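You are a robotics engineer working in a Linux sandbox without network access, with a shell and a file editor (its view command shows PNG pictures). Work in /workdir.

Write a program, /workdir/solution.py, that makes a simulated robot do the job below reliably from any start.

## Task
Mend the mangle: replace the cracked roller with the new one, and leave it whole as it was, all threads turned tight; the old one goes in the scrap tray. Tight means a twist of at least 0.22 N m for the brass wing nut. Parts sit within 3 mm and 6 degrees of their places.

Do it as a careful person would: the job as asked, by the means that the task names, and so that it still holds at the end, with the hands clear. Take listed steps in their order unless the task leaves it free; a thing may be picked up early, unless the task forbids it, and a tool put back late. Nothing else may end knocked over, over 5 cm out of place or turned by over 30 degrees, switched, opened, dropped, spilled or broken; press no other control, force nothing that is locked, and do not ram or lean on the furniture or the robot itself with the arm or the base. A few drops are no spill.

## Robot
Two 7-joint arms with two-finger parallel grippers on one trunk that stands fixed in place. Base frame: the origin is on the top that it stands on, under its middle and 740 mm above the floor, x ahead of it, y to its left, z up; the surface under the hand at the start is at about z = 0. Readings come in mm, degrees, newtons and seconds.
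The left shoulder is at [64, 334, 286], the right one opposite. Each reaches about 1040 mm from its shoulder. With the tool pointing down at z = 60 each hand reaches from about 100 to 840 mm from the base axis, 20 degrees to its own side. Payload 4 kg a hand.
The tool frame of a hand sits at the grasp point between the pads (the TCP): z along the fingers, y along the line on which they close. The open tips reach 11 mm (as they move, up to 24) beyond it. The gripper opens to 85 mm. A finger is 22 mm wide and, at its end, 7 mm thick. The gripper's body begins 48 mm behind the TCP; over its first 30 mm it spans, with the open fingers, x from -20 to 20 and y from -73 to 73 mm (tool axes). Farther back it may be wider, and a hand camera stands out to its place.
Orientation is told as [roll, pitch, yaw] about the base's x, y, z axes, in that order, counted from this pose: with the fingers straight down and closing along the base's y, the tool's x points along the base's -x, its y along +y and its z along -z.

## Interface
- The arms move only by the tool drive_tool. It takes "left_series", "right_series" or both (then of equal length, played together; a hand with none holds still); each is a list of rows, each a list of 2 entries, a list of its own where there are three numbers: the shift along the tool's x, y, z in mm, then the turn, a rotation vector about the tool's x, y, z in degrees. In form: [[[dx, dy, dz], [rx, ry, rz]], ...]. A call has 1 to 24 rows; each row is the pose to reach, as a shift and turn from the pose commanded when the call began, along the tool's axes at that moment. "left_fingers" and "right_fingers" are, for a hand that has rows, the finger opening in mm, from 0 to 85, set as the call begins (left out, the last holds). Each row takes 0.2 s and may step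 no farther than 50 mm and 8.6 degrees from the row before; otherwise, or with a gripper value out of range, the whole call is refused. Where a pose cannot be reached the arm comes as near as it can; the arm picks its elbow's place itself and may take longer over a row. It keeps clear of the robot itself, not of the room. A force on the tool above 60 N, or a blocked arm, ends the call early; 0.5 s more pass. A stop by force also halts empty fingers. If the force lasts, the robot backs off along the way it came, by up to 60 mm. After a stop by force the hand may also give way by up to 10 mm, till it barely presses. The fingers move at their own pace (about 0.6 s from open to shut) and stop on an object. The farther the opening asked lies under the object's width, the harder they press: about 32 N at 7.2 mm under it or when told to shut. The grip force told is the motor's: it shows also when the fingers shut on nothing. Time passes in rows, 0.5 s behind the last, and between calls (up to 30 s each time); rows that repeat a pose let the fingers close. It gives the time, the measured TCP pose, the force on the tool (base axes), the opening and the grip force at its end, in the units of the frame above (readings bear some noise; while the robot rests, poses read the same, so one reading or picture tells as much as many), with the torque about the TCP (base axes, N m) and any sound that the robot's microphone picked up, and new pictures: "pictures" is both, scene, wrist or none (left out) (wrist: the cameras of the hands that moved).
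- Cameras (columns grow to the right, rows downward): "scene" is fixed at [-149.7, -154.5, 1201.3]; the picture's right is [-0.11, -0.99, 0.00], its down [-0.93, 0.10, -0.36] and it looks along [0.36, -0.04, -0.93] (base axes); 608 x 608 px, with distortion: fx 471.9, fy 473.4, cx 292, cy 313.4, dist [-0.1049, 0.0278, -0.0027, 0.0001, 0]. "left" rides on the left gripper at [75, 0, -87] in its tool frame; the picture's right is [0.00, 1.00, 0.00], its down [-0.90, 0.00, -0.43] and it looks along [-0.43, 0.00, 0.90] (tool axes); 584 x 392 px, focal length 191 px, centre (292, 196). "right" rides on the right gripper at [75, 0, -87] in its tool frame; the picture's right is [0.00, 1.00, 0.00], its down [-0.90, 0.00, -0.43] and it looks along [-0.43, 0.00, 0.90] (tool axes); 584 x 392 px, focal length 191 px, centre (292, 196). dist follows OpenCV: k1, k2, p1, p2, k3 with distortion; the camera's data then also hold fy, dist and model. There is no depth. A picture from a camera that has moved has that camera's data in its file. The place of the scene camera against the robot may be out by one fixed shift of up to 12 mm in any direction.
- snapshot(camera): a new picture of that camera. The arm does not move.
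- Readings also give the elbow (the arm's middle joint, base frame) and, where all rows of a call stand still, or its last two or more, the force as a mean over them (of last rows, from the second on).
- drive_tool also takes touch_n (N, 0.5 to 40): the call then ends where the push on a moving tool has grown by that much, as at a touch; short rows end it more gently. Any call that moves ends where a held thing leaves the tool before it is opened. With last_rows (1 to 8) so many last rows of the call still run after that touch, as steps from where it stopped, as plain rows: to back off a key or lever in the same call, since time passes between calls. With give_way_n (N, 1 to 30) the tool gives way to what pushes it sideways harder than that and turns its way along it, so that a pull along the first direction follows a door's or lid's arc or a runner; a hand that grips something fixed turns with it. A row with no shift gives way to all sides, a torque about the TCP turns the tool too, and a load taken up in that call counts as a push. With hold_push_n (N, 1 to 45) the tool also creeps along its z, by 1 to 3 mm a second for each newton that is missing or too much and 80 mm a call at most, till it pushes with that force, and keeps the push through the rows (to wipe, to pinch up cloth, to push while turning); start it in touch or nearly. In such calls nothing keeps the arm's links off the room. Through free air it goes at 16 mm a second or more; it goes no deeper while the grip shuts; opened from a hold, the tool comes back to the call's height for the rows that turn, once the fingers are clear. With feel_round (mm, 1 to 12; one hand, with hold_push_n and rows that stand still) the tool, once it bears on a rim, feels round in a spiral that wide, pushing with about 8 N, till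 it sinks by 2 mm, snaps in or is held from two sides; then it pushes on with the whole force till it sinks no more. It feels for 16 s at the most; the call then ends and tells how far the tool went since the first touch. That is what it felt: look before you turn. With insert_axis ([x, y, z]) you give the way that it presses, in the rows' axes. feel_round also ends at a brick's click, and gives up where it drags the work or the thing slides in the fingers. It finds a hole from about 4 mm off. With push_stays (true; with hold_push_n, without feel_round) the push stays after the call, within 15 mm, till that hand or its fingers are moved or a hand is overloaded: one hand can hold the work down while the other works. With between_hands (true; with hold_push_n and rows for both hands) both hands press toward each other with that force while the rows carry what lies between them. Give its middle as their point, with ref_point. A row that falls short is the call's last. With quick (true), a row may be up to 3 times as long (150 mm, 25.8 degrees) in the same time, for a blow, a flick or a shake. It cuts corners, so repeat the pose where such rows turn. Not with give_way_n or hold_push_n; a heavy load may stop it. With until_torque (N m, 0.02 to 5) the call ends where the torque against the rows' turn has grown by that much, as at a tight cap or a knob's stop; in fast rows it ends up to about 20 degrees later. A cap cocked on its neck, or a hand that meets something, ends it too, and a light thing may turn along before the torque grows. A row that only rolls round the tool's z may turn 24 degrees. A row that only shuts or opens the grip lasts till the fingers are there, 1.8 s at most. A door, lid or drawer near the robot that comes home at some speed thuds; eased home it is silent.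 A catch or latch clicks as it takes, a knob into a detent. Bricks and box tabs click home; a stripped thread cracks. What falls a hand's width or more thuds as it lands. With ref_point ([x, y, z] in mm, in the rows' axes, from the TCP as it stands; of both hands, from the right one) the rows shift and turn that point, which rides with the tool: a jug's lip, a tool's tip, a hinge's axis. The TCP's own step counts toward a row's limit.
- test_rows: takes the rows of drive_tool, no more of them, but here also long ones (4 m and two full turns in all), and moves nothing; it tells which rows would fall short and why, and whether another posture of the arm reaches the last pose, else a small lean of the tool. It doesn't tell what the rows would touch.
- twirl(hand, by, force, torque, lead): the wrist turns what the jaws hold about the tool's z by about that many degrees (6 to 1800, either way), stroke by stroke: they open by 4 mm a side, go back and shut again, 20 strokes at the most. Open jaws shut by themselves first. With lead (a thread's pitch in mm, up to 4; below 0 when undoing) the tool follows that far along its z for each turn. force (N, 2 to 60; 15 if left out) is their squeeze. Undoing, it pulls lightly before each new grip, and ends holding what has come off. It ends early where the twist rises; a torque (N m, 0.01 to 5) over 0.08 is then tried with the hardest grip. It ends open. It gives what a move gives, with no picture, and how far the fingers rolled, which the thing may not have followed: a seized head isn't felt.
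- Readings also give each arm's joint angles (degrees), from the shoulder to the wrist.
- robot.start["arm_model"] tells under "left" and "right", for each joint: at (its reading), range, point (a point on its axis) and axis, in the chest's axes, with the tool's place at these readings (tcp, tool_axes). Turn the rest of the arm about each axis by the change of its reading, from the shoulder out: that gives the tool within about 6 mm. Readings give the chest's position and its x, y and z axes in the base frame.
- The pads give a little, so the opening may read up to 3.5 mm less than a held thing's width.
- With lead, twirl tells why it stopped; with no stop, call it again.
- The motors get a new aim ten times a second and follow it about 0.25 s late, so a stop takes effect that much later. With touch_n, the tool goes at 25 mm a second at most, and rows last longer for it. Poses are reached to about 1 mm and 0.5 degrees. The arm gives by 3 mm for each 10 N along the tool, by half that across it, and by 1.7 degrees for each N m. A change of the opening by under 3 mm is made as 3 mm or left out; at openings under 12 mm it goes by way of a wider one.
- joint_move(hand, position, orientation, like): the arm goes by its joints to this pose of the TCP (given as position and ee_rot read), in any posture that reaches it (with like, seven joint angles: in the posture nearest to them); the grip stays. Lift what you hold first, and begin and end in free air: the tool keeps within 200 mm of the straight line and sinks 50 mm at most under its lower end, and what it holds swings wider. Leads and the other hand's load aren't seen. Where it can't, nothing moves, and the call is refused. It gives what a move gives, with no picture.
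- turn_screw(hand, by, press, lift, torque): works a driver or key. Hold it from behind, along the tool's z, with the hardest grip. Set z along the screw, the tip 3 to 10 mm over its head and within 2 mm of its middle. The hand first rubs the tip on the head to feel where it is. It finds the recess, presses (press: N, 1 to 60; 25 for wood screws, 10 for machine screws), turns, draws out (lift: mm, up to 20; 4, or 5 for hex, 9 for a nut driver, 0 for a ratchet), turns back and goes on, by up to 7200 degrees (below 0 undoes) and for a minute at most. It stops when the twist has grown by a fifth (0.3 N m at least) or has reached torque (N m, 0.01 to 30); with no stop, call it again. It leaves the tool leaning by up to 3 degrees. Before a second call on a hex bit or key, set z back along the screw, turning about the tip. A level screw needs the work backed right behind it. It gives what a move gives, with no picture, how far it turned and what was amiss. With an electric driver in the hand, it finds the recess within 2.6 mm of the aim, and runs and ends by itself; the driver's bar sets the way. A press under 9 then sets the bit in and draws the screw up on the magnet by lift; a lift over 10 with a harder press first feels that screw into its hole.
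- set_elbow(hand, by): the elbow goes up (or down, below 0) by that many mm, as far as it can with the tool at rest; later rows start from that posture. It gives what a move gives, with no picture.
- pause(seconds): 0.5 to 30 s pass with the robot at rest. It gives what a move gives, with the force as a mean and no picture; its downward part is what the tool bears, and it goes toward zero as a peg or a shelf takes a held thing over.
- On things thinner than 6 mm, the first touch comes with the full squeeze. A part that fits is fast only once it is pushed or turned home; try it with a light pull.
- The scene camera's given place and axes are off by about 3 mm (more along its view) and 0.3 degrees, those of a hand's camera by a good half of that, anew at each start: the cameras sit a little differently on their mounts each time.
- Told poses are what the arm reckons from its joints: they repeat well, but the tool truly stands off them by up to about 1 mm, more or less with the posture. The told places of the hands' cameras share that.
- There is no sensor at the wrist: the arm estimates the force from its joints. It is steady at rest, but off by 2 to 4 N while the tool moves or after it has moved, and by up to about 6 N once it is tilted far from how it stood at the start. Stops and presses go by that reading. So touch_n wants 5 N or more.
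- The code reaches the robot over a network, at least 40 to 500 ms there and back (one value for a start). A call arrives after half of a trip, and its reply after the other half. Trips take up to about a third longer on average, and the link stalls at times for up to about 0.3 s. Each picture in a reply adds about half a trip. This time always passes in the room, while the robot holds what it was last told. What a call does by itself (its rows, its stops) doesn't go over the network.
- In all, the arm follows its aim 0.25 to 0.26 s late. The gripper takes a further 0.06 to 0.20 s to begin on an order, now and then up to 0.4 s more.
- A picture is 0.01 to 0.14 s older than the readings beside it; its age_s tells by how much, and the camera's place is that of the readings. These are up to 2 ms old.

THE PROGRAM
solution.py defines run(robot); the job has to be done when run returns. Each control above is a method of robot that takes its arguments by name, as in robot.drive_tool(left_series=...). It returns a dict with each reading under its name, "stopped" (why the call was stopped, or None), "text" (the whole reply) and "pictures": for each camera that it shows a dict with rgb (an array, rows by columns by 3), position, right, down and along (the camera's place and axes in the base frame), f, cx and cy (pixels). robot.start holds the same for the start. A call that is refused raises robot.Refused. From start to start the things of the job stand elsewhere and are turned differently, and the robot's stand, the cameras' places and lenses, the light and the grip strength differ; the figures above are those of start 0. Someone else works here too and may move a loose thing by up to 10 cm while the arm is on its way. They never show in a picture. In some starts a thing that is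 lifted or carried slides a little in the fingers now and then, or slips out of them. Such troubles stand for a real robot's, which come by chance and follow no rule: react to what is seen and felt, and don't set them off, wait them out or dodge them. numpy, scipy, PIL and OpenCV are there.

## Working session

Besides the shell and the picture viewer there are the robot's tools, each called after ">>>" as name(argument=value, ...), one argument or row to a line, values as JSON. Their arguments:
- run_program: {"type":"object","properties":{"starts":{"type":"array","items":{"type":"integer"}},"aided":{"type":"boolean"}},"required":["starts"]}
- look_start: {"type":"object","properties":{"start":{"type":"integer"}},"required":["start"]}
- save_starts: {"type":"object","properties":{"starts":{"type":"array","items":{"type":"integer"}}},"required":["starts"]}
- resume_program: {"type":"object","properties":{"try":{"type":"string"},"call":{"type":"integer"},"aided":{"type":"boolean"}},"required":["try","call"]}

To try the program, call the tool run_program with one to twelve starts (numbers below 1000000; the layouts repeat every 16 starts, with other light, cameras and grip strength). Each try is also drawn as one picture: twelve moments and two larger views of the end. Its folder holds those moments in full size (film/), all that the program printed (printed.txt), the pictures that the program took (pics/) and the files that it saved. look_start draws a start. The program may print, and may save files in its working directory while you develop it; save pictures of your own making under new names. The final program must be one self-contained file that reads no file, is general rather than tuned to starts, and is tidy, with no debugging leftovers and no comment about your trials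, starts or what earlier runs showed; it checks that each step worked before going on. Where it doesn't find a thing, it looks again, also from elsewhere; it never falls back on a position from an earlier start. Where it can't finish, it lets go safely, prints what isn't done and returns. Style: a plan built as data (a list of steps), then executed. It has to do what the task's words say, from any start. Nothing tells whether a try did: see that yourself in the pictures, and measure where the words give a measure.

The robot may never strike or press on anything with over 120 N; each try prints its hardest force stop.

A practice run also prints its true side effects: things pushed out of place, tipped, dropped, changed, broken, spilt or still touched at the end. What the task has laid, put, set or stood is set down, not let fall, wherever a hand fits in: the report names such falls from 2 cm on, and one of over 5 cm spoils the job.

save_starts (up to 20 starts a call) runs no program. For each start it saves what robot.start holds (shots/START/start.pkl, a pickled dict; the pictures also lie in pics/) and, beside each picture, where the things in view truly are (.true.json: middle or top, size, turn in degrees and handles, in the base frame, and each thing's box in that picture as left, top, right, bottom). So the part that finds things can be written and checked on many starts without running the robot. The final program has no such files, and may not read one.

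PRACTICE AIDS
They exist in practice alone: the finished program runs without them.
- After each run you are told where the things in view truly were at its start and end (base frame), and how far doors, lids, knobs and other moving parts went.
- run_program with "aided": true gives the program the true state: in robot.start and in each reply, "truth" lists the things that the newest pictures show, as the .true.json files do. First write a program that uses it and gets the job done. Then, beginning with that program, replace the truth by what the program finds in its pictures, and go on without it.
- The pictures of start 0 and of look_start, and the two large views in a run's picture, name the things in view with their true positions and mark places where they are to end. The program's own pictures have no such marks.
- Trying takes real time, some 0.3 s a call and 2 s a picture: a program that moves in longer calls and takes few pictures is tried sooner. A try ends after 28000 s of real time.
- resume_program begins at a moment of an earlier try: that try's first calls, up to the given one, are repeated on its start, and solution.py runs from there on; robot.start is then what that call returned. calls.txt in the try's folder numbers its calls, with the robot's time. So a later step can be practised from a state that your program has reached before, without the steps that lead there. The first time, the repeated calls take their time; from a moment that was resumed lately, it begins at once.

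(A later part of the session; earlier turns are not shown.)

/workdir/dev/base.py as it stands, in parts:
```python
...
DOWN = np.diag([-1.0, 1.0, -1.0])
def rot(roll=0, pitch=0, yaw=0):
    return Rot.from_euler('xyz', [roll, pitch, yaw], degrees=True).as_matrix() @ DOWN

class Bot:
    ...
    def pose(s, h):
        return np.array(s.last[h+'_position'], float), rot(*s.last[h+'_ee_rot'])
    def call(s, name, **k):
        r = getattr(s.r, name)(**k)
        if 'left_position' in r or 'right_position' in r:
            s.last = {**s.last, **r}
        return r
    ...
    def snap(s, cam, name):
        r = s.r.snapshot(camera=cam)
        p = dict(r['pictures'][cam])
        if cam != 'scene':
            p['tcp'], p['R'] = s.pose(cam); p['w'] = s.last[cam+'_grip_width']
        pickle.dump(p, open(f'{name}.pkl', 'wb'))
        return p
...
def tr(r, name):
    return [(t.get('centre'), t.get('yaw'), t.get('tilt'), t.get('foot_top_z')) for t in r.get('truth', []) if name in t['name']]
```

```bash
cd /workdir; R=$(ls -d runs/* | tail -1); echo $R; cut -c1-250 $R/printed.txt | sed 's/ q \[[^]]*\]//' | grep -v '^left\|^chest' | head -60;  python3 dev/mont.py $R/n{0,1}.pkl -s 2.5 --crop 150,100,434,300 -o dev/a.png
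```

```text
runs/003_start4
 t 8.2 p [399.7, -297.4, 39.8] r [0.1, 0.0, 0.1] F [1.2, -0.4, -0.6] T [0.02, 0.26, 0.0] w 85.3 g 0.1 stop None
corr t 9.0 p [400.3, -300.7, 39.8] r [0.1, 0.0, 0.1] F [1.4, 0.5, -0.4] T [-0.05, 0.28, -0.02] w 85.3 g 0.1 stop None
corr t 9.8 p [399.7, -299.8, 39.5] r [0.1, 0.0, 0.1] F [1.3, 0.5, -0.4] T [-0.06, 0.25, -0.03] w 85.3 g 0.2 stop None
corr t 10.7 p [399.4, -300.3, 40.5] r [0.1, 0.0, -0.5] F [1.3, -0.1, -0.2] T [0.06, 0.27, 0.0] w 85.3 g 0.1 stop None
step 0.3 t 11.5 p [399.7, -300.2, 40.7] r [0.1, 0.0, -0.4] F [1.4, 0.1, -0.2] T [0.04, 0.28, 0.0] w 85.3 g 0.0 stop None
step 0.3 t 12.4 p [399.6, -300.2, 40.7] r [0.1, 0.0, -0.4] F [1.2, 0.1, -0.1] T [0.03, 0.23, 0.01] w 85.3 g 0.0 stop None
step 0.3 t 13.2 p [398.7, -299.2, 40.6] r [0.1, 0.0, -0.4] F [1.2, -0.1, 0.0] T [0.04, 0.24, -0.03] w 85.3 g 0.2 stop None
step 0.3 t 14.1 p [398.8, -299.3, 40.7] r [0.1, 0.0, -0.4] F [1.4, 0.2, 0.0] T [0.0, 0.27, -0.05] w 85.3 g 0.1 stop None
step -0.3 t 14.9 p [398.8, -299.3, 40.6] r [0.1, 0.0, -0.4] F [1.5, 0.1, 0.0] T [0.01, 0.28, -0.05] w 85.3 g 0.0 stop None
step -0.3 t 15.8 p [398.8, -299.3, 40.6] r [0.1, 0.0, -0.4] F [1.5, 0.0, 0.0] T [0.01, 0.27, -0.04] w 85.3 g 0.0 stop None
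step -0.3 t 16.6 p [399.7, -300.0, 40.6] r [0.1, 0.0, -0.4] F [1.1, -0.3, 0.1] T [0.02, 0.19, -0.02] w 85.3 g 0.1 stop None
step -0.3 t 17.4 p [399.6, -299.9, 40.6] r [0.1, 0.0, -0.4] F [1.3, -0.3, 0.3] T [0.03, 0.23, -0.04] w 85.3 g 0.0 stop None
step 0 t 18.3 p [399.6, -299.9, 40.6] r [0.1, 0.0, -0.4] F [1.2, -0.2, 0.0] T [0.01, 0.21, -0.04] w 85.3 g 0.1 stop None
step 0 t 19.1 p [399.6, -299.9, 40.6] r [0.1, 0.0, -0.4] F [1.4, -0.2, 0.3] T [0.02, 0.24, -0.04] w 85.3 g 0.0 stop None
touch 85 t 24.9 p [400.0, -299.4, 10.5] r [0.0, 0.0, 0.2] F [-0.9, 1.1, 0.3] T [-0.1, -0.05, 0.07] w 85.3 g 0.1 stop stopped in row 18 (right hand): the force on the tool changed by as much as was aske
  pause t 26.0 p [400.1, -299.6, 10.6] r [0.0, 0.0, 0.1] F [-0.9, 0.7, -0.1] T [-0.09, -0.05, 0.09] w 85.3 g 0.0 stop None
touch 60 t 31.2 p [400.9, -299.5, 18.7] r [-0.1, 0.0, -0.3] F [0.2, -0.6, 1.6] T [0.09, 0.04, 0.16] w 60.5 g 0.4 stop stopped in row 11 (right hand): the force on the tool changed by as much as was ask
  pause t 32.4 p [400.9, -299.4, 18.7] r [-0.1, 0.0, -0.3] F [0.0, -0.3, 1.3] T [0.03, 0.03, 0.17] w 60.5 g 0.2 stop None
touch 45 t 37.3 p [400.8, -300.1, 21.5] r [0.0, 0.0, -0.3] F [-1.3, 0.2, 1.1] T [-0.16, -0.27, -0.05] w 45.2 g 0.0 stop stopped in row 9 (right hand): the force on the tool changed by as much as was as
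  pause t 38.4 p [400.8, -300.0, 21.5] r [0.0, -0.1, -0.3] F [-1.4, 0.5, 0.9] T [-0.2, -0.27, -0.05] w 45.2 g 0.0 stop None
touch 32 t 43.1 p [400.1, -299.7, 23.0] r [0.0, -0.1, 0.2] F [-0.5, -0.4, 0.7] T [0.12, -0.07, -0.04] w 32.3 g 0.1 stop stopped in row 8 (right hand): the force on the tool changed by as much as was as
  pause t 44.2 p [400.0, -299.6, 23.0] r [0.0, -0.1, 0.2] F [-0.7, -0.5, 0.4] T [0.12, -0.05, -0.02] w 32.3 g 0.1 stop None
touch 16 t 48.9 p [400.0, -300.2, 24.3] r [0.0, -0.1, 0.2] F [0.2, 0.7, 0.3] T [-0.2, 0.06, 0.07] w 16.3 g 0.0 stop stopped in row 8 (right hand): the force on the tool changed by as much as was asked;
  pause t 50.1 p [400.1, -300.1, 24.3] r [0.0, -0.2, 0.2] F [0.3, 0.7, -0.3] T [-0.2, 0.07, 0.05] w 16.3 g 0.0 stop None
touch 0 t 55.0 p [400.3, -300.0, 23.8] r [0.1, -0.2, 0.1] F [-0.4, -1.2, -0.1] T [0.07, -0.08, -0.05] w 0.0 g 23.1 stop stopped in row 9 (right hand): the force on the tool changed by as much as was as
  pause t 56.2 p [400.3, -299.9, 23.8] r [0.1, -0.2, 0.1] F [-0.4, -1.3, -0.4] T [0.06, -0.06, -0.04] w 0.0 g 23.0 stop None
clock: 55.0
right_position: [400.3, -300.0, 23.8]
right_ee_rot: [0.1, -0.2, 0.1]
right_wrist_force: [-0.4, -1.2, -0.1]
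right_ft_torque: [0.07, -0.08, -0.05]
right_grip_width: 0.0
right_grasp_force: 23.1
right_joint angles: [29.4, 38.3, 34.0, 127.5, -48.6, 27.6, -136.2]
right_elbow: [293.0, -206.1, 614.1]
right joints allow a turn about the tool's z of: [60.0, -360.0]
stopped in row 9 (right hand): the force on the tool changed by as much as was asked; the commanded pose now lies on the row's line, as far along as the tool got
real 48.21765732765198
 t 62.1 p [307.3, -188.1, 269.5] r [0.2, 0.2, -53.8] F [0.7, -0.7, 0.1] T [0.09, 0.15, -0.08] w 60.5 g 0.1 stop None
 t 63.0 p [306.4, -187.2, 268.5] r [0.2, 0.2, -54.3] F [0.1, -1.1, -0.1] T [0.14, 0.05, -0.07] w 60.5 g 0.0 stop None
 t 63.8 p [305.6, -187.8, 267.4] r [0.3, 0.2, -54.8] F [0.4, -1.5, -0.1] T [0.2, 0.1, -0.07] w 60.5 g 0.1 stop None
grip t 66.5 p [305.7, -187.8, 267.3] r [0.2, 0.2, -54.8] F [0.3, -1.4, -0.2] T [0.18, 0.07, -0.05] w 0.0 g 25.6 stop None
clock: 66.5
right_position: [305.7, -187.8, 267.3]
right_ee_rot: [0.2, 0.2, -54.8]
right_wrist_force: [0.3, -1.4, -0.2]
right_mean force: [0.25, -1.45, -0.23]
right_ft_torque: [0.18, 0.07, -0.05]
right_grip_width: 0.0
right_grasp_force: 25.6
right_joint angles: [78.0, 68.4, 137.9, 116.1, -44.7, 117.4, -175.5]
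right_elbow: [158.0, 51.1, 437.1]
right joints allow a turn about the tool's z of: [0.0, -360.0]
real 56.44190335273743
```

View /workdir/dev/a.png

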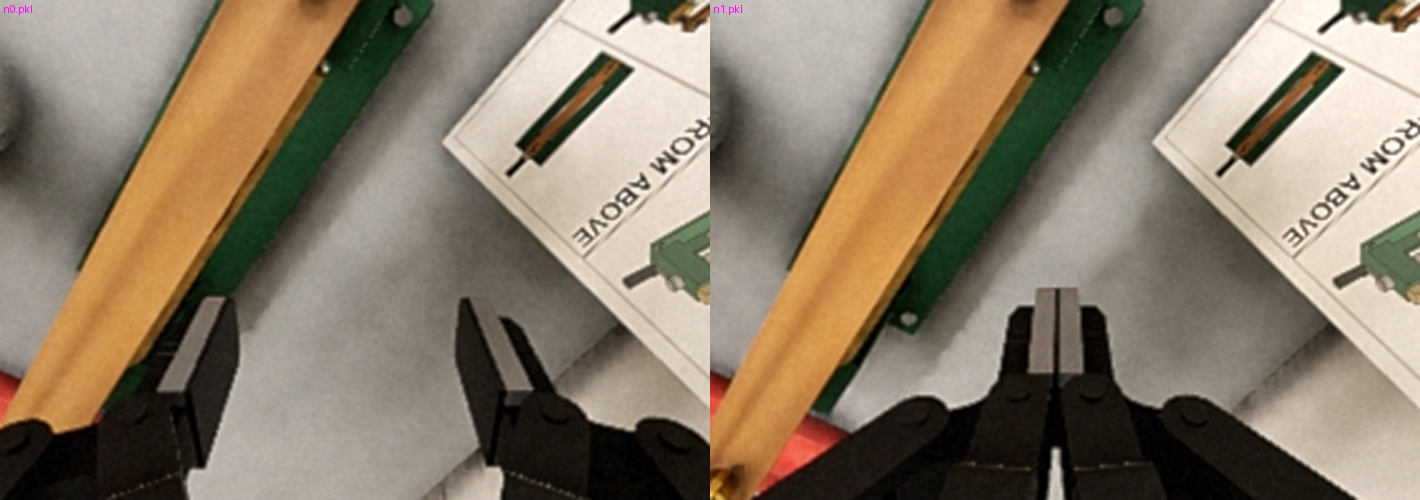

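```bash
cd /workdir && cat >> dev/base.py <<'E'

def rodr(a, t):
    K = np.array([[0,-a[2],a[1]],[a[2],0,-a[0]],[-a[1],a[0],0]])
    return np.eye(3)+np.sin(t)*K+(1-np.cos(t))*K@K
def split(R):
    """R = tilt * Rz(yaw) * DOWN"""
    z = R[:,2]; ax = np.cross([0,0,-1.], z); s = np.linalg.norm(ax)
    tv = ax/s*np.arctan2(s, -z[2]) if s>1e-9 else np.zeros(3)
    Y = Rot.from_rotvec(-tv).as_matrix() @ R @ DOWN
    return tv, np.degrees(np.arctan2(Y[1,0], Y[0,0]))
def wrap(a): return (a+180)%360-180
def go(s, h, p=None, R=None, step=40., ang=8., fingers=None, hold=0, test=False, **k):
    p0, R0 = s.pose(h)
    p = p0 if p is None else np.array(p, float); R = R0 if R is None else R
    base = np.array([60, 330 if h=='left' else -330])
    az = lambda v: np.degrees(np.arctan2(v[1]-base[1], v[0]-base[0]))
    for _ in range(6):
        p0, R0 = s.pose(h)
        t0,y0 = split(R0); t1,y1 = split(R)
        q7 = s.last[h+'_joint angles'][6]
        dy = wrap(y1-y0); e = q7+dy-(az(p)-az(p0))
        if abs(e)>180: dy -= 360*np.sign(e)
        n = int(max(1, np.ceil(np.linalg.norm(p-p0)/step), np.ceil((abs(dy)+np.degrees(np.linalg.norm(t1-t0)))/ang)))
        if test: n=min(n,24)
        rows=[]
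        for i in range(1, n+hold+1):
            f=min(i,n)/n
            Ri = Rot.from_rotvec(t0+(t1-t0)*f).as_matrix() @ rot(0,0,y0+dy*f)
            rows.append([(R0.T@(p-p0)*f).tolist(), Rot.from_matrix(R0.T@Ri).as_rotvec(degrees=True).tolist()])
        if test: return s.r.test_rows(**{h+'_series': rows})
        m = 24 if abs(dy)<170 else 20
        a = {h+'_series': rows[:m]}
        if fingers is not None: a[h+'_fingers'] = fingers
        r = s.call('drive_tool', **a, **k)
        if r['stopped'] or n <= m: break
    return r
Bot.go = go
def spin(s, h, deg, dz=0, per=12, **k):
    n=int(np.ceil(abs(deg)/per))
    return s.call('drive_tool', **{h+'_series': [[[0,0,dz*i/n],[0,0,deg*i/n]] for i in range(1,n+1)]}, **k)
Bot.spin = spin
def still(s, h, n=3, fingers=None, **k):
    if fingers is not None: k[h+'_fingers']=fingers
    return s.call('drive_tool', **{h+'_series': [[[0,0,0],[0,0,0]]]*n}, **k)
Bot.still = still
def snapt(s, cam, name, *names):
    r = s.r.snapshot(camera=cam)
    p = dict(r['pictures'][cam]); p['truth']=r.get('truth')
    if cam != 'scene':
        p['tcp'], p['R'] = s.pose(cam); p['w'] = s.last[cam+'_grip_width']
    p['hands']={h:(s.pose(h), s.last[h+'_grip_width']) for h in ('left','right')}
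    pickle.dump(p, open(f'{name}.pkl', 'wb'))
    for n in names: print('   truth', n, tr(r, n))
    return r
Bot.snap = snapt
def show(s, h, tag='', q=False):
    l = s.last
    print(tag, 't', l['clock'], 'p', l[h+'_position'], 'r', l[h+'_ee_rot'], 'F', l[h+'_wrist_force'], 'T', l[h+'_ft_torque'], 'w', l[h+'_grip_width'], 'g', l[h+'_grasp_force'], l[h+'_joint angles'] if q else '', (l['stopped'] or '')[:150])
Bot.show = show
def extra(r):
    print('   >>', ' | '.join(l for l in r['text'].split('\n') if not l.startswith(('left_','right_','chest','clock','left joints','right joints'))))
E
cat > dev/e3.py <<'E'
def run(robot):
    b = Bot(robot); h='right'
    b.show(h,'s',1); b.show('left','s',1)
    b.go('left', [245, 100, 380], rot(0,0,-90)); b.show('left','',1)
    b.go('left', [245, -10, 200], rot(0,-90,-90)); b.show('left','',1)
    b.snap('left','s0','nut')
    b.go(h, [245, -109, 300], rot(0,0,90), fingers=60); b.show(h,'',1)
    b.go(h, [245, -109, 232], rot(0,0,90)); b.show(h)
    b.go(h, [245, -109, 220.5], rot(0,0,90)); b.show(h)
    b.snap(h,'n0')
    b.still(h, 1, fingers=0); b.show(h,'grip')
    b.snap(h,'n1'); b.snap('left','s1','nut')
    for i in range(6):
        r=b.spin(h,-15,-0.05,per=5); b.show(h,'turn'); extra(r)
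    b.snap(h,'n2'); b.snap('left','s2','nut','bar','spring')
E
cat dev/base.py dev/e3.py > solution.py
```

```text
(no output)
```

>>> run_program(
  starts=[4],
  aided=true,
)

```text
start 4: the program ran to its end; ended at 27 s after 23 calls; force stops 0; side effects: mangle wing0 is still touched; picture: runs/004_start4/film.png
truly, at the start (base frame, mm): new roller middle [227.0, 64.0, 28.0], turned 19.0 degrees; pressure bar middle [245.0, -250.0, 186.0], turned -90.0 degrees; bearing block middle [245.0, -119.0, 137.0], turned 90.0 degrees; coil spring middle [245.0, -109.0, 163.0], turned -90.0 degrees; bearing block middle [245.0, -381.0, 137.0], turned -90.0 degrees; coil spring middle [245.0, -391.0, 163.0], turned -90.0 degrees; brass wing nut middle [245.0, -109.0, 204.0], turned -90.0 degrees; brass wing nut middle [245.0, -391.0, 204.0], turned -90.0 degrees; cracked roller middle [245.0, -250.0, 126.0], turned -90.0 degrees; mangle scrap top [170.0, -610.0, 4.0], turned -90.0 degrees; mangle leaflet middle [474.0, 50.0, 133.0], turned -93.0 degrees; table mangle crank middle [245.0, -283.0, 74.0], turned to 0.0 degrees (shut 0.0, open 360.0)
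truly, at the end (base frame, mm): new roller middle [227.0, 64.0, 28.0], turned 19.0 degrees; pressure bar middle [245.0, -250.0, 186.0], turned -90.0 degrees; bearing block middle [245.0, -119.0, 137.0], turned 90.0 degrees; coil spring middle [245.0, -109.0, 163.0], turned -90.0 degrees; bearing block middle [245.0, -381.0, 137.0], turned -90.0 degrees; coil spring middle [245.0, -391.0, 163.0], turned -90.0 degrees; brass wing nut middle [245.0, -109.0, 205.0], turned -23.0 degrees; brass wing nut middle [245.0, -391.0, 204.0], turned -90.0 degrees; cracked roller middle [245.0, -250.0, 126.0], turned -90.0 degrees; table mangle crank middle [245.0, -283.0, 74.0], turned to 0.0 degrees (shut 0.0, open 360.0); roller rest middle [215.0, 101.0, 6.0], turned -71.0 degrees; mangle leaflet middle [474.0, 50.0, 133.0], turned -93.0 degrees
truly, parts that move: table mangle crank turns from 0 (shut) to 360 (open) degrees: 0 at the start, 0 to 0 on the way, 0 at the end
s t 0.0 p [424.7, -447.6, 432.3] r [-0.1, 0.0, 0.0] F [0.0, 0.0, 0.1] T [0.02, 0.0, 0.01] w 85.3 g 0.0 [30.2, 14.8, 66.8, 74.2, -13.7, 99.5, -146.4] 
s t 0.0 p [454.3, -75.6, 369.2] r [0.0, -0.2, -0.1] F [0.0, 0.0, 0.0] T [-0.01, 0.01, -0.01] w 85.3 g 0.0 [42.6, 37.9, -8.5, 41.3, 5.5, 100.9, 131.8] 
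 t 3.8 p [244.9, 100.0, 380.5] r [0.1, 0.0, -90.0] F [1.8, 1.8, -2.3] T [-0.11, 0.32, 0.03] w 85.3 g 0.1 [-16.5, 33.8, -112.5, 94.1, 31.4, 98.8, 175.3] 
 t 10.1 p [237.2, 88.1, 355.9] r [7.3, -7.9, -130.3] F [0.2, 2.2, -2.6] T [-0.17, 0.07, 0.16] w 85.3 g 0.0 [5.6, 63.1, -141.7, 104.8, 51.4, 117.1, 175.4] 
   truth nut [([245.0, -109.0, 204.0], -90.0, 0, [194.0, 215.0]), ([245.0, -391.0, 204.0], -90.0, 0, [194.0, 215.0])]
 t 13.5 p [244.7, -109.1, 299.9] r [-0.1, 0.0, 89.9] F [-0.8, -1.0, -0.8] T [0.18, -0.03, 0.02] w 60.5 g 0.1 [75.5, -2.4, 24.7, 110.2, 1.1, 71.9, -141.2] 
 t 14.5 p [245.2, -109.5, 232.3] r [0.0, 0.2, 89.9] F [-0.1, -0.5, -0.3] T [0.04, -0.02, -0.05] w 60.5 g 0.1  
 t 15.4 p [245.4, -108.8, 220.1] r [0.2, -0.4, 90.0] F [-3.1, -0.5, 0.4] T [0.03, -0.54, -0.03] w 60.5 g 0.1  
grip t 17.2 p [244.9, -109.0, 220.1] r [0.2, -0.3, 90.0] F [-4.5, -0.6, 0.7] T [0.1, -0.47, -0.08] w 16.0 g 31.7  
   truth nut [([245.0, -109.0, 204.0], -90.0, 0, [194.0, 215.0]), ([245.0, -391.0, 204.0], -90.0, 0, [194.0, 215.0])]
turn t 18.9 p [244.9, -108.8, 220.0] r [0.2, -0.1, 105.2] F [-1.6, -0.3, 0.6] T [0.13, -0.14, 0.01] w 15.3 g 31.8  
   >> 
turn t 20.9 p [244.7, -108.9, 220.0] r [0.0, -0.3, 120.3] F [-0.9, -1.5, 0.9] T [0.04, -0.16, 0.07] w 15.0 g 31.4  
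   >> 
turn t 22.2 p [244.7, -108.9, 220.1] r [0.1, -0.3, 135.3] F [-3.4, -0.8, -1.9] T [0.0, -0.18, -0.03] w 15.0 g 32.0  
   >> 
turn t 23.4 p [244.7, -108.9, 220.2] r [0.1, -0.3, 150.3] F [-4.0, -0.9, -2.7] T [-0.11, -0.15, -0.06] w 15.0 g 32.1  
   >> 
turn t 24.7 p [244.6, -109.0, 220.3] r [0.0, -0.2, 165.1] F [-3.6, -1.2, -1.9] T [-0.13, -0.06, -0.05] w 15.0 g 31.9  
   >> 
turn t 26.1 p [244.6, -109.1, 220.4] r [0.0, -0.2, -179.8] F [-3.7, -0.9, -3.7] T [-0.08, -0.13, 0.04] w 15.0 g 31.6  
   >> 
   truth nut [([245.0, -109.0, 205.0], -23.0, 0, [194.0, 215.0]), ([245.0, -391.0, 204.0], -90.0, 0, [194.0, 215.0])]
   truth bar [([245.0, -250.0, 186.0], -90.0, 0, [178.0, 194.0])]
   truth spring [([245.0, -109.0, 163.0], -90.0, 0, [148.0, 178.0]), ([245.0, -391.0, 163.0], -90.0, 0, [148.0, 178.0])]
```

```bash
cd /workdir; R=$(ls -d runs/* | tail -1); echo $R; head -6 $R/printed.txt; python3 dev/mont.py $R/s{0,1,2}.pkl $R/n{0,1,2}.pkl -s 2.2 --crop 180,70,404,290 -c 3 -o dev/a.png
```

```text
runs/004_start4
s t 0.0 p [424.7, -447.6, 432.3] r [-0.1, 0.0, 0.0] F [0.0, 0.0, 0.1] T [0.02, 0.0, 0.01] w 85.3 g 0.0 [30.2, 14.8, 66.8, 74.2, -13.7, 99.5, -146.4] 
s t 0.0 p [454.3, -75.6, 369.2] r [0.0, -0.2, -0.1] F [0.0, 0.0, 0.0] T [-0.01, 0.01, -0.01] w 85.3 g 0.0 [42.6, 37.9, -8.5, 41.3, 5.5, 100.9, 131.8] 
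 t 3.8 p [244.9, 100.0, 380.5] r [0.1, 0.0, -90.0] F [1.8, 1.8, -2.3] T [-0.11, 0.32, 0.03] w 85.3 g 0.1 [-16.5, 33.8, -112.5, 94.1, 31.4, 98.8, 175.3] 
 t 10.1 p [237.2, 88.1, 355.9] r [7.3, -7.9, -130.3] F [0.2, 2.2, -2.6] T [-0.17, 0.07, 0.16] w 85.3 g 0.0 [5.6, 63.1, -141.7, 104.8, 51.4, 117.1, 175.4] 
   truth nut [([245.0, -109.0, 204.0], -90.0, 0, [194.0, 215.0]), ([245.0, -391.0, 204.0], -90.0, 0, [194.0, 215.0])]
 t 13.5 p [244.7, -109.1, 299.9] r [-0.1, 0.0, 89.9] F [-0.8, -1.0, -0.8] T [0.18, -0.03, 0.02] w 60.5 g 0.1 [75.5, -2.4, 24.7, 110.2, 1.1, 71.9, -141.2] 
```

View /workdir/dev/a.png

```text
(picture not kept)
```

```bash
cd /workdir && sed -i "s/q7 = s.last\[h+'_joint angles'\]\[6\]$/q7 = s.last[h+'_joint angles'][6]*(1 if h=='right' else -1)/" dev/base.py && grep -n "q7 =" dev/base.py
cat > dev/e4.py <<'E'
def run(robot):
    b = Bot(robot); h='right'
    b.call('pause', seconds=0.5)
    def ee(R): return Rot.from_matrix(R@DOWN).as_euler('xyz',degrees=True).tolist()
    r=b.call('joint_move', hand='left', position=[260,130,330], orientation=ee(rot(0,0,-90)), like=[45,0,0,100,0,80,-135]); b.show('left','jm',1); extra(r)
    b.go('left', [245, 0, 180], rot(0,-55,-90)); b.show('left','',1)
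    b.go('left', [245, -50, 165], rot(0,-65,-90)); b.show('left','',1)
    b.snap('left','s0','nut')
    r=b.spin(h,-90-23,-0.4); b.show(h,'turn',1)
    for i in range(12):
        b.still(h,1,fingers=55)
        b.spin(h,180+(23 if i==0 else 0),0,per=24)
        b.still(h,1,fingers=0); b.show(h,'grip')
        r=b.spin(h,-180,-0.62,per=15); b.show(h,'turn'); extra(r)
        r=b.call('drive_tool',right_series=[[[0,0,-3],[0,0,0]]]*3); b.show(h,'pull'); extra(r)
        if i%2==0 or r['right_wrist_force'][2]>-4: b.snap('left',f't{i}','nut','bar')
        if r['right_wrist_force'][2]>-4: break
        r=b.call('drive_tool',right_series=[[[0,0,3],[0,0,0]]]); b.show(h,'back')
    b.snap(h,'n2','nut')
E
cat dev/base.py dev/e4.py > solution.py
```

```text
71:        q7 = s.last[h+'_joint angles'][6]*(1 if h=='right' else -1)
```

>>> resume_program(
  try="004_start4",
  call=23,
  aided=true,
)

```text
start 4: the program ran to its end; ended at 195 s after 85 calls; force stops 0; side effects: mangle wing0 is still touched; picture: runs/005_start4/film.png
truly, at the start (base frame, mm): new roller middle [227.0, 64.0, 28.0], turned 19.0 degrees; pressure bar middle [245.0, -250.0, 186.0], turned -90.0 degrees; bearing block middle [245.0, -119.0, 137.0], turned 90.0 degrees; coil spring middle [245.0, -109.0, 163.0], turned -90.0 degrees; bearing block middle [245.0, -381.0, 137.0], turned -90.0 degrees; coil spring middle [245.0, -391.0, 163.0], turned -90.0 degrees; brass wing nut middle [245.0, -109.0, 204.0], turned -90.0 degrees; brass wing nut middle [245.0, -391.0, 204.0], turned -90.0 degrees; cracked roller middle [245.0, -250.0, 126.0], turned -90.0 degrees; mangle scrap top [170.0, -610.0, 4.0], turned -90.0 degrees; mangle leaflet middle [474.0, 50.0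, 133.0], turned -93.0 degrees; table mangle crank middle [245.0, -283.0, 74.0], turned to 0.0 degrees (shut 0.0, open 360.0)
truly, at the end (base frame, mm): new roller middle [227.0, 64.0, 28.0], turned 19.0 degrees; pressure bar middle [245.0, -250.0, 186.0], turned -90.0 degrees; bearing block middle [245.0, -119.0, 137.0], turned 90.0 degrees; coil spring middle [245.0, -109.0, 163.0], turned -90.0 degrees; bearing block middle [245.0, -381.0, 137.0], turned -90.0 degrees; coil spring middle [245.0, -391.0, 163.0], turned -90.0 degrees; brass wing nut middle [245.0, -109.0, 215.0], turned 68.0 degrees; brass wing nut middle [245.0, -391.0, 204.0], turned -90.0 degrees; cracked roller middle [245.0, -250.0, 126.0], turned -90.0 degrees; roller rest middle [215.0, 101.0, 6.0], turned -71.0 degrees; table mangle crank middle [245.0, -283.0, 74.0], turned to 0.0 degrees (shut 0.0, open 360.0); mangle leaflet middle [474.0, 50.0, 133.0], turned -93.0 degrees
truly, parts that move: table mangle crank turns from 0 (shut) to 360 (open) degrees: 0 at the start, 0 to 0 on the way, 0 at the end
 15.6 g 31.7  
grip t 153.9 p [244.8, -108.1, 225.6] r [0.1, -0.5, 90.2] F [-1.2, 3.0, -1.4] T [-0.13, 0.01, 0.01] w 15.6 g 32.1  
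turn t 157.2 p [244.8, -108.6, 226.3] r [0.0, 0.2, -89.8] F [0.1, 1.3, -1.4] T [-0.4, 0.08, -0.02] w 15.0 g 31.9  
   >> 
pull t 158.4 p [244.8, -108.6, 226.3] r [0.0, 0.2, -89.9] F [1.5, 2.6, -11.1] T [-0.37, 0.04, 0.06] w 15.0 g 31.8  
   >> 
   truth nut [([245.0, -109.0, 210.0], -111.0, 0, [200.0, 221.0]), ([245.0, -391.0, 204.0], -90.0, 0, [194.0, 215.0])]
   truth bar [([245.0, -250.0, 186.0], -90.0, 0, [178.0, 194.0])]
back t 160.2 p [244.8, -108.6, 226.3] r [0.0, 0.2, -89.9] F [0.9, 1.5, -1.6] T [-0.41, 0.09, 0.04] w 15.0 g 31.7  
grip t 166.7 p [244.7, -108.6, 226.8] r [-0.1, -0.4, 90.1] F [-2.8, 1.1, -1.7] T [-0.23, -0.21, 0.01] w 15.0 g 31.7  
turn t 170.1 p [244.6, -109.8, 227.3] r [0.0, 0.1, -89.3] F [-0.5, -4.8, -1.4] T [-0.26, 0.11, -0.16] w 15.0 g 31.4  
   >> 
pull t 171.4 p [244.6, -109.8, 227.3] r [0.0, 0.1, -89.3] F [0.7, -2.6, -9.8] T [-0.26, 0.1, -0.16] w 15.0 g 31.8  
   >> 
back t 172.2 p [244.6, -109.8, 227.3] r [0.0, 0.1, -89.3] F [-0.7, -4.4, -1.4] T [-0.3, 0.12, -0.15] w 15.0 g 32.0  
grip t 178.5 p [245.0, -108.6, 227.6] r [0.2, -0.2, 90.1] F [-1.8, 0.3, 0.1] T [-0.21, -0.14, 0.06] w 15.0 g 32.1  
turn t 181.7 p [244.7, -109.7, 228.1] r [-0.1, -0.1, -89.4] F [-0.8, -4.7, -1.4] T [0.11, 0.04, -0.06] w 15.0 g 31.8  
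   >> 
pull t 182.9 p [244.6, -109.6, 228.2] r [-0.1, -0.1, -89.1] F [0.6, -2.9, -10.0] T [0.09, -0.04, -0.04] w 15.0 g 31.7  
   >> 
   truth nut [([245.0, -109.0, 212.0], -112.0, 0, [201.0, 222.0]), ([245.0, -391.0, 204.0], -90.0, 0, [194.0, 215.0])]
   truth bar [([245.0, -250.0, 186.0], -90.0, 0, [178.0, 194.0])]
back t 184.0 p [244.6, -109.6, 228.1] r [-0.1, -0.1, -89.1] F [-0.8, -4.8, -1.5] T [0.05, -0.04, -0.04] w 15.0 g 33.0  
grip t 190.0 p [244.6, -108.5, 228.4] r [0.0, -0.2, 90.2] F [-2.0, 0.0, -0.5] T [-0.02, -0.1, -0.02] w 15.0 g 31.6  
turn t 193.2 p [244.9, -109.3, 228.7] r [0.0, 0.3, -89.5] F [-2.7, -3.9, 1.0] T [-0.25, -0.17, -0.13] w 15.0 g 31.5  
   >> 
pull t 194.4 p [244.8, -109.2, 231.8] r [0.1, 0.3, -89.7] F [-0.7, -2.5, 0.0] T [-0.26, -0.26, -0.07] w 15.0 g 31.6  
   >> 
   truth nut [([245.0, -109.0, 215.0], 68.0, 0, [205.0, 226.0]), ([245.0, -391.0, 204.0], -90.0, 0, [194.0, 215.0])]
   truth bar [([245.0, -250.0, 186.0], -90.0, 0, [178.0, 194.0])]
   truth nut [([245.0, -109.0, 215.0], 68.0, 0, [205.0, 226.0]), ([245.0, -391.0, 204.0], -90.0, 0, [194.0, 215.0])]
```

```bash
cd /workdir; R=$(ls -d runs/* | tail -1); echo $R; ls $R; head -12 $R/printed.txt; python3 dev/mont.py $R/s0.pkl $(ls -tr $R/t*.pkl | tail -4) $R/n2.pkl -s 2.2 --crop 180,70,404,290 -c 3 -o dev/a.png
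```

```text
runs/005_start4
calls.txt
film
film.png
n2.pkl
pics
printed.txt
s0.pkl
solution.py
t0.pkl
t10.pkl
t11.pkl
t2.pkl
t4.pkl
t6.pkl
t8.pkl
jm t 44.0 p [259.5, 129.9, 329.7] r [0.1, 0.0, -90.2] F [0.8, 1.9, -2.5] T [-0.23, 0.29, -0.06] w 85.3 g 0.0 [40.9, -3.3, -3.6, 105.6, -0.2, 77.6, -134.3] 
   >> 
 t 48.3 p [248.1, 18.0, 201.0] r [-0.3, -47.4, -89.6] F [2.1, 4.2, -5.1] T [-0.67, 0.37, -0.13] w 85.3 g 0.1 [1.9, 12.9, -25.4, 144.8, -91.0, 36.2, -32.7] 
 t 49.7 p [248.0, 14.9, 200.0] r [-0.4, -48.1, -89.6] F [3.1, 3.7, -4.5] T [-0.5, 0.54, -0.27] w 85.3 g 0.1 [-11.1, 16.8, -41.9, 144.7, -94.1, 30.7, -29.6] 
   truth nut [([245.0, -109.0, 205.0], -23.0, 0, [194.0, 215.0]), ([245.0, -391.0, 204.0], -90.0, 0, [194.0, 215.0])]
turn t 52.6 p [245.0, -109.2, 220.9] r [0.0, 0.1, -66.8] F [-2.3, -2.7, -0.5] T [-0.3, 0.08, 0.02] w 15.0 g 32.0 [57.9, 3.5, 8.7, 120.5, -0.7, 56.1, 64.4] 
grip t 60.2 p [244.8, -108.4, 221.4] r [0.0, -0.4, 90.3] F [-0.6, -0.7, -0.9] T [0.0, -0.14, 0.03] w 16.0 g 31.7  
turn t 63.5 p [244.8, -110.1, 221.9] r [0.0, -0.1, -89.6] F [-1.5, -2.5, 0.2] T [-0.29, -0.12, -0.03] w 16.0 g 31.8  
   >> 
pull t 64.8 p [244.8, -110.1, 221.9] r [-0.1, -0.1, -89.6] F [-0.4, -1.1, -7.8] T [-0.3, -0.15, 0.05] w 16.0 g 31.7  
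   >> 
   truth nut [([245.0, -109.0, 206.0], -90.0, 0, [195.0, 216.0]), ([245.0, -391.0, 204.0], -90.0, 0, [194.0, 215.0])]
```

View /workdir/dev/a.png

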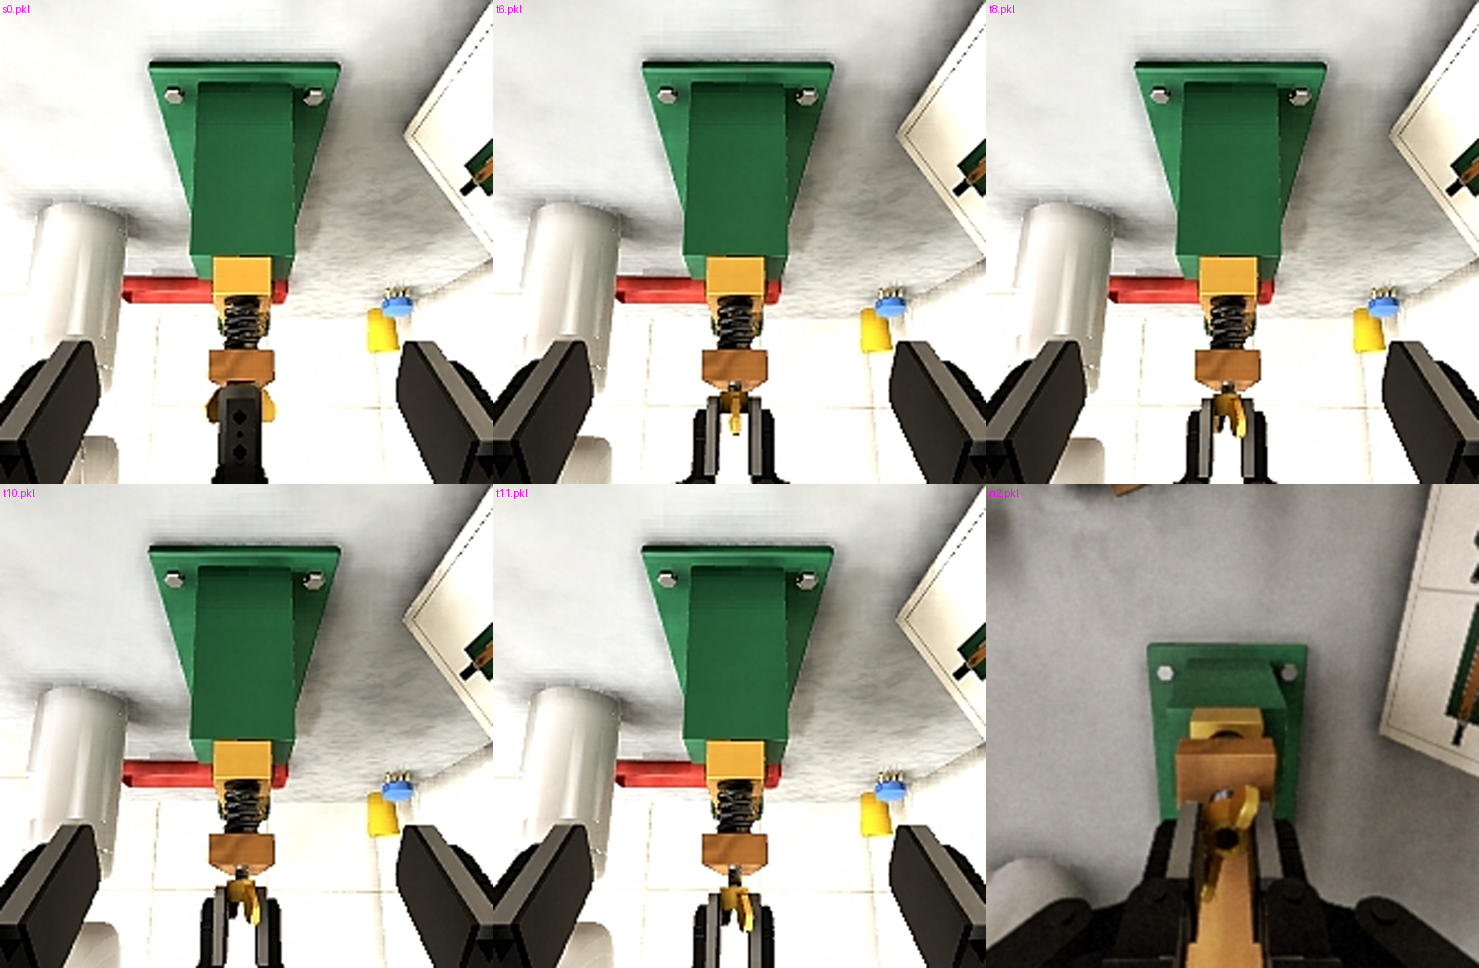

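```bash
cd /workdir && sed -n 60,72p runs/005_start4/calls.txt
cat > dev/e5.py <<'E'
def fine(b,h,p,R,n=2):
    for i in range(n):
        b.go(h,p,R)
Bot.fine=fine
def run(robot):
    b = Bot(robot); h='right'
    b.call('pause', seconds=0.5)
    R=rot(0,0,-90)
    b.go(h,[245,-109,250],R); b.snap(h,'a0','nut')
    b.go(h,[245,-150,250],R); b.snap(h,'a1','nut'); b.snap('left','l0')
    b.go('left',[245,60,260],rot(0,0,-90)); b.go('left',[245,20,190],rot(0,-30,-90)); b.show('left','',1)
    b.go(h,[245,-109,260],rot(0,0,-158)); b.go(h,[245,-20,235],rot(0,0,-158)); b.show(h,'',1); b.snap('left','l1','nut')
    b.go(h,[245,-20,260]); b.go(h,[245,-109,250],rot(0,0,90))
    b.go('left', [245, 15, 200], rot(0,-45,-90))
    R=rot(0,0,90)
    for dy in [3,2,1.2,0]:
        b.go(h,[245,-109+dy,236],R); b.go(h,[245,-109+dy,233],R)
        r=b.call('drive_tool',right_series=[[[0,0,0.7*i],[0,0,0]] for i in range(1,16)],touch_n=6); b.show(h,f'touch {dy}'); extra(r)
        b.snap('left',f'd{dy}','nut')
        if dy: b.call('drive_tool',right_series=[[[0,0,-4],[0,0,0]]]); b.show(h,'  up')
    b.snap(h,'a2','nut')
E
cat dev/base.py dev/e5.py > solution.py
```

```text
60 111.7 s drive_tool
61 111.9 s snapshot
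62 112.8 s drive_tool
63 114.5 s drive_tool
64 117.6 s drive_tool
65 119.0 s drive_tool
66 122.3 s drive_tool
67 123.5 s drive_tool
68 124.4 s drive_tool
69 126.0 s drive_tool
70 129.2 s drive_tool
71 130.4 s drive_tool
72 133.7 s drive_tool
```

>>> resume_program(
  try="005_start4",
  call=85,
  aided=true,
)

```text
start 4: the program ran to its end; ended at 191 s after 34 calls; force stops 3, the hardest at 63 N; side effects: mangle wing0 is still touched; picture: runs/006_start4/film.png
truly, at the start (base frame, mm): new roller middle [227.0, 64.0, 28.0], turned 19.0 degrees; pressure bar middle [245.0, -250.0, 186.0], turned -90.0 degrees; bearing block middle [245.0, -119.0, 137.0], turned 90.0 degrees; coil spring middle [245.0, -109.0, 163.0], turned -90.0 degrees; bearing block middle [245.0, -381.0, 137.0], turned -90.0 degrees; coil spring middle [245.0, -391.0, 163.0], turned -90.0 degrees; brass wing nut middle [245.0, -109.0, 204.0], turned -90.0 degrees; brass wing nut middle [245.0, -391.0, 204.0], turned -90.0 degrees; cracked roller middle [245.0, -250.0, 126.0], turned -90.0 degrees; mangle scrap top [170.0, -610.0, 4.0], turned -90.0 degrees; mangle leaflet middle [474.0, 50.0, 133.0], turned -93.0 degrees; table mangle crank middle [245.0, -283.0, 74.0], turned to 0.0 degrees (shut 0.0, open 360.0)
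truly, at the end (base frame, mm): new roller middle [227.0, 64.0, 28.0], turned 19.0 degrees; pressure bar middle [245.0, -250.0, 186.0], turned -90.0 degrees; bearing block middle [245.0, -119.0, 137.0], turned 90.0 degrees; coil spring middle [245.0, -109.0, 163.0], turned -90.0 degrees; bearing block middle [245.0, -381.0, 137.0], turned -90.0 degrees; coil spring middle [245.0, -391.0, 163.0], turned -90.0 degrees; brass wing nut middle [245.0, -109.0, 210.0], turned -100.0 degrees; brass wing nut middle [245.0, -391.0, 204.0], turned -90.0 degrees; cracked roller middle [245.0, -250.0, 126.0], turned -90.0 degrees; roller rest middle [215.0, 101.0, 6.0], turned -71.0 degrees; table mangle crank middle [245.0, -283.0, 74.0], turned to 0.0 degrees (shut 0.0, open 360.0); mangle leaflet middle [474.0, 50.0, 133.0], turned -93.0 degrees
truly, parts that move: table mangle crank turns from 0 (shut) to 360 (open) degrees: 0 at the start, 0 to 0 on the way, 0 at the end
he force on the tool changed by as much as was asked; the commanded pose now lies on the row's line, as far along as the tool got
   truth nut [([245.0, -109.0, 211.0], -95.0, 0, [200.0, 221.0]), ([245.0, -391.0, 204.0], -90.0, 0, [194.0, 215.0])]
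  up t 178.8 p [245.1, -104.9, 248.3] r [0.2, -0.7, 89.9] F [-0.4, -0.3, -1.4] T [-0.07, -0.14, -0.04] w 0.0 g 18.0  
touch 2 t 181.9 p [247.8, -105.5, 244.3] r [0.0, -1.2, 90.1] F [-1.3, -0.8, 4.1] T [-0.01, -0.14, 0.05] w 0.0 g 22.3  stopped in row 3 (right hand): the force on the tool passed its limit at 63 N (the readings are from after the stop); the commanded pose is now the me
   >> stops so far: 2, the hardest at 63 N | stopped in row 3 (right hand): the force on the tool passed its limit at 63 N (the readings are from after the stop); the commanded pose is now the measured one
   truth nut [([245.0, -109.0, 211.0], -100.0, 0, [200.0, 221.0]), ([245.0, -391.0, 204.0], -90.0, 0, [194.0, 215.0])]
  up t 182.9 p [247.7, -105.7, 246.8] r [0.0, -1.1, 90.1] F [-1.0, -0.6, -0.4] T [-0.02, -0.14, -0.06] w 0.0 g 18.2  
touch 1.2 t 186.1 p [246.8, -106.5, 244.2] r [0.1, -0.9, 89.8] F [-0.1, -0.6, 3.7] T [-0.06, 0.02, 0.05] w 0.0 g 22.1  stopped in row 4 (right hand): the force on the tool passed its limit at 63 N (the readings are from after the stop); the commanded pose is now the me
   >> stops so far: 3, the hardest at 63 N | stopped in row 4 (right hand): the force on the tool passed its limit at 63 N (the readings are from after the stop); the commanded pose is now the measured one
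   truth nut [([245.0, -109.0, 210.0], -100.0, 0, [200.0, 221.0]), ([245.0, -391.0, 204.0], -90.0, 0, [194.0, 215.0])]
  up t 187.1 p [247.3, -107.4, 246.8] r [0.1, -0.8, 89.8] F [0.4, 0.0, -0.4] T [-0.09, 0.03, -0.01] w 0.0 g 18.0  
touch 0 t 190.2 p [246.7, -107.2, 243.8] r [0.1, -1.1, 90.2] F [0.5, 0.1, 4.3] T [-0.15, 0.12, -0.02] w 0.0 g 22.0  stopped in row 4 (right hand): the force on the tool changed by as much as was asked; the commanded pose now lies on the row's line, as far along as t
   >> stops so far: 3, the hardest at 63 N | stopped in row 4 (right hand): the force on the tool changed by as much as was asked; the commanded pose now lies on the row's line, as far along as the tool got
   truth nut [([245.0, -109.0, 210.0], -100.0, 0, [200.0, 221.0]), ([245.0, -391.0, 204.0], -90.0, 0, [194.0, 215.0])]
   truth nut [([245.0, -109.0, 210.0], -100.0, 0, [200.0, 221.0]), ([245.0, -391.0, 204.0], -90.0, 0, [194.0, 215.0])]
```

```bash
cd /workdir; R=$(ls -d runs/* | tail -1); echo $R; head -8 $R/printed.txt; python3 dev/mont.py $R/{a0,a1,l0,l1,d0,a2}.pkl -s 2.6 --crop 200,100,384,280 -c 3 -o dev/a.png
```

```text
runs/006_start4
   truth nut [([245.0, -109.0, 211.0], -92.0, 0, [200.0, 221.0]), ([245.0, -391.0, 204.0], -90.0, 0, [194.0, 215.0])]
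   truth nut [([245.0, -109.0, 211.0], -92.0, 0, [200.0, 221.0]), ([245.0, -391.0, 204.0], -90.0, 0, [194.0, 215.0])]
 t 164.3 p [243.8, 20.1, 189.4] r [-0.5, -30.1, -89.9] F [0.3, 1.3, -3.5] T [-0.07, 0.19, 0.11] w 85.3 g 0.0 [4.7, 9.3, -38.6, 134.4, -44.0, 24.0, -93.5] 
 t 168.0 p [246.6, -26.7, 236.6] r [-1.6, 0.5, -157.9] F [0.8, -20.3, 4.2] T [1.48, -0.16, 0.06] w 0.0 g 18.1 [95.8, 12.2, 46.4, 110.3, -11.4, 60.5, -22.5] 
   truth nut [([245.0, -109.0, 211.0], -92.0, 0, [200.0, 221.0]), ([245.0, -391.0, 204.0], -90.0, 0, [194.0, 215.0])]
touch 3 t 177.8 p [245.6, -104.5, 244.6] r [0.2, -0.7, 89.9] F [-0.2, -0.6, 0.3] T [-0.08, -0.04, 0.06] w 0.0 g 22.3  stopped in row 3 (right hand): the force on the tool changed by as much as was asked; the commanded pose now lies on the row's line, as far along as t
   >> stops so far: 1, the hardest at 62 N | stopped in row 3 (right hand): the force on the tool changed by as much as was asked; the commanded pose now lies on the row's line, as far along as the tool got
   truth nut [([245.0, -109.0, 211.0], -95.0, 0, [200.0, 221.0]), ([245.0, -391.0, 204.0], -90.0, 0, [194.0, 215.0])]
```

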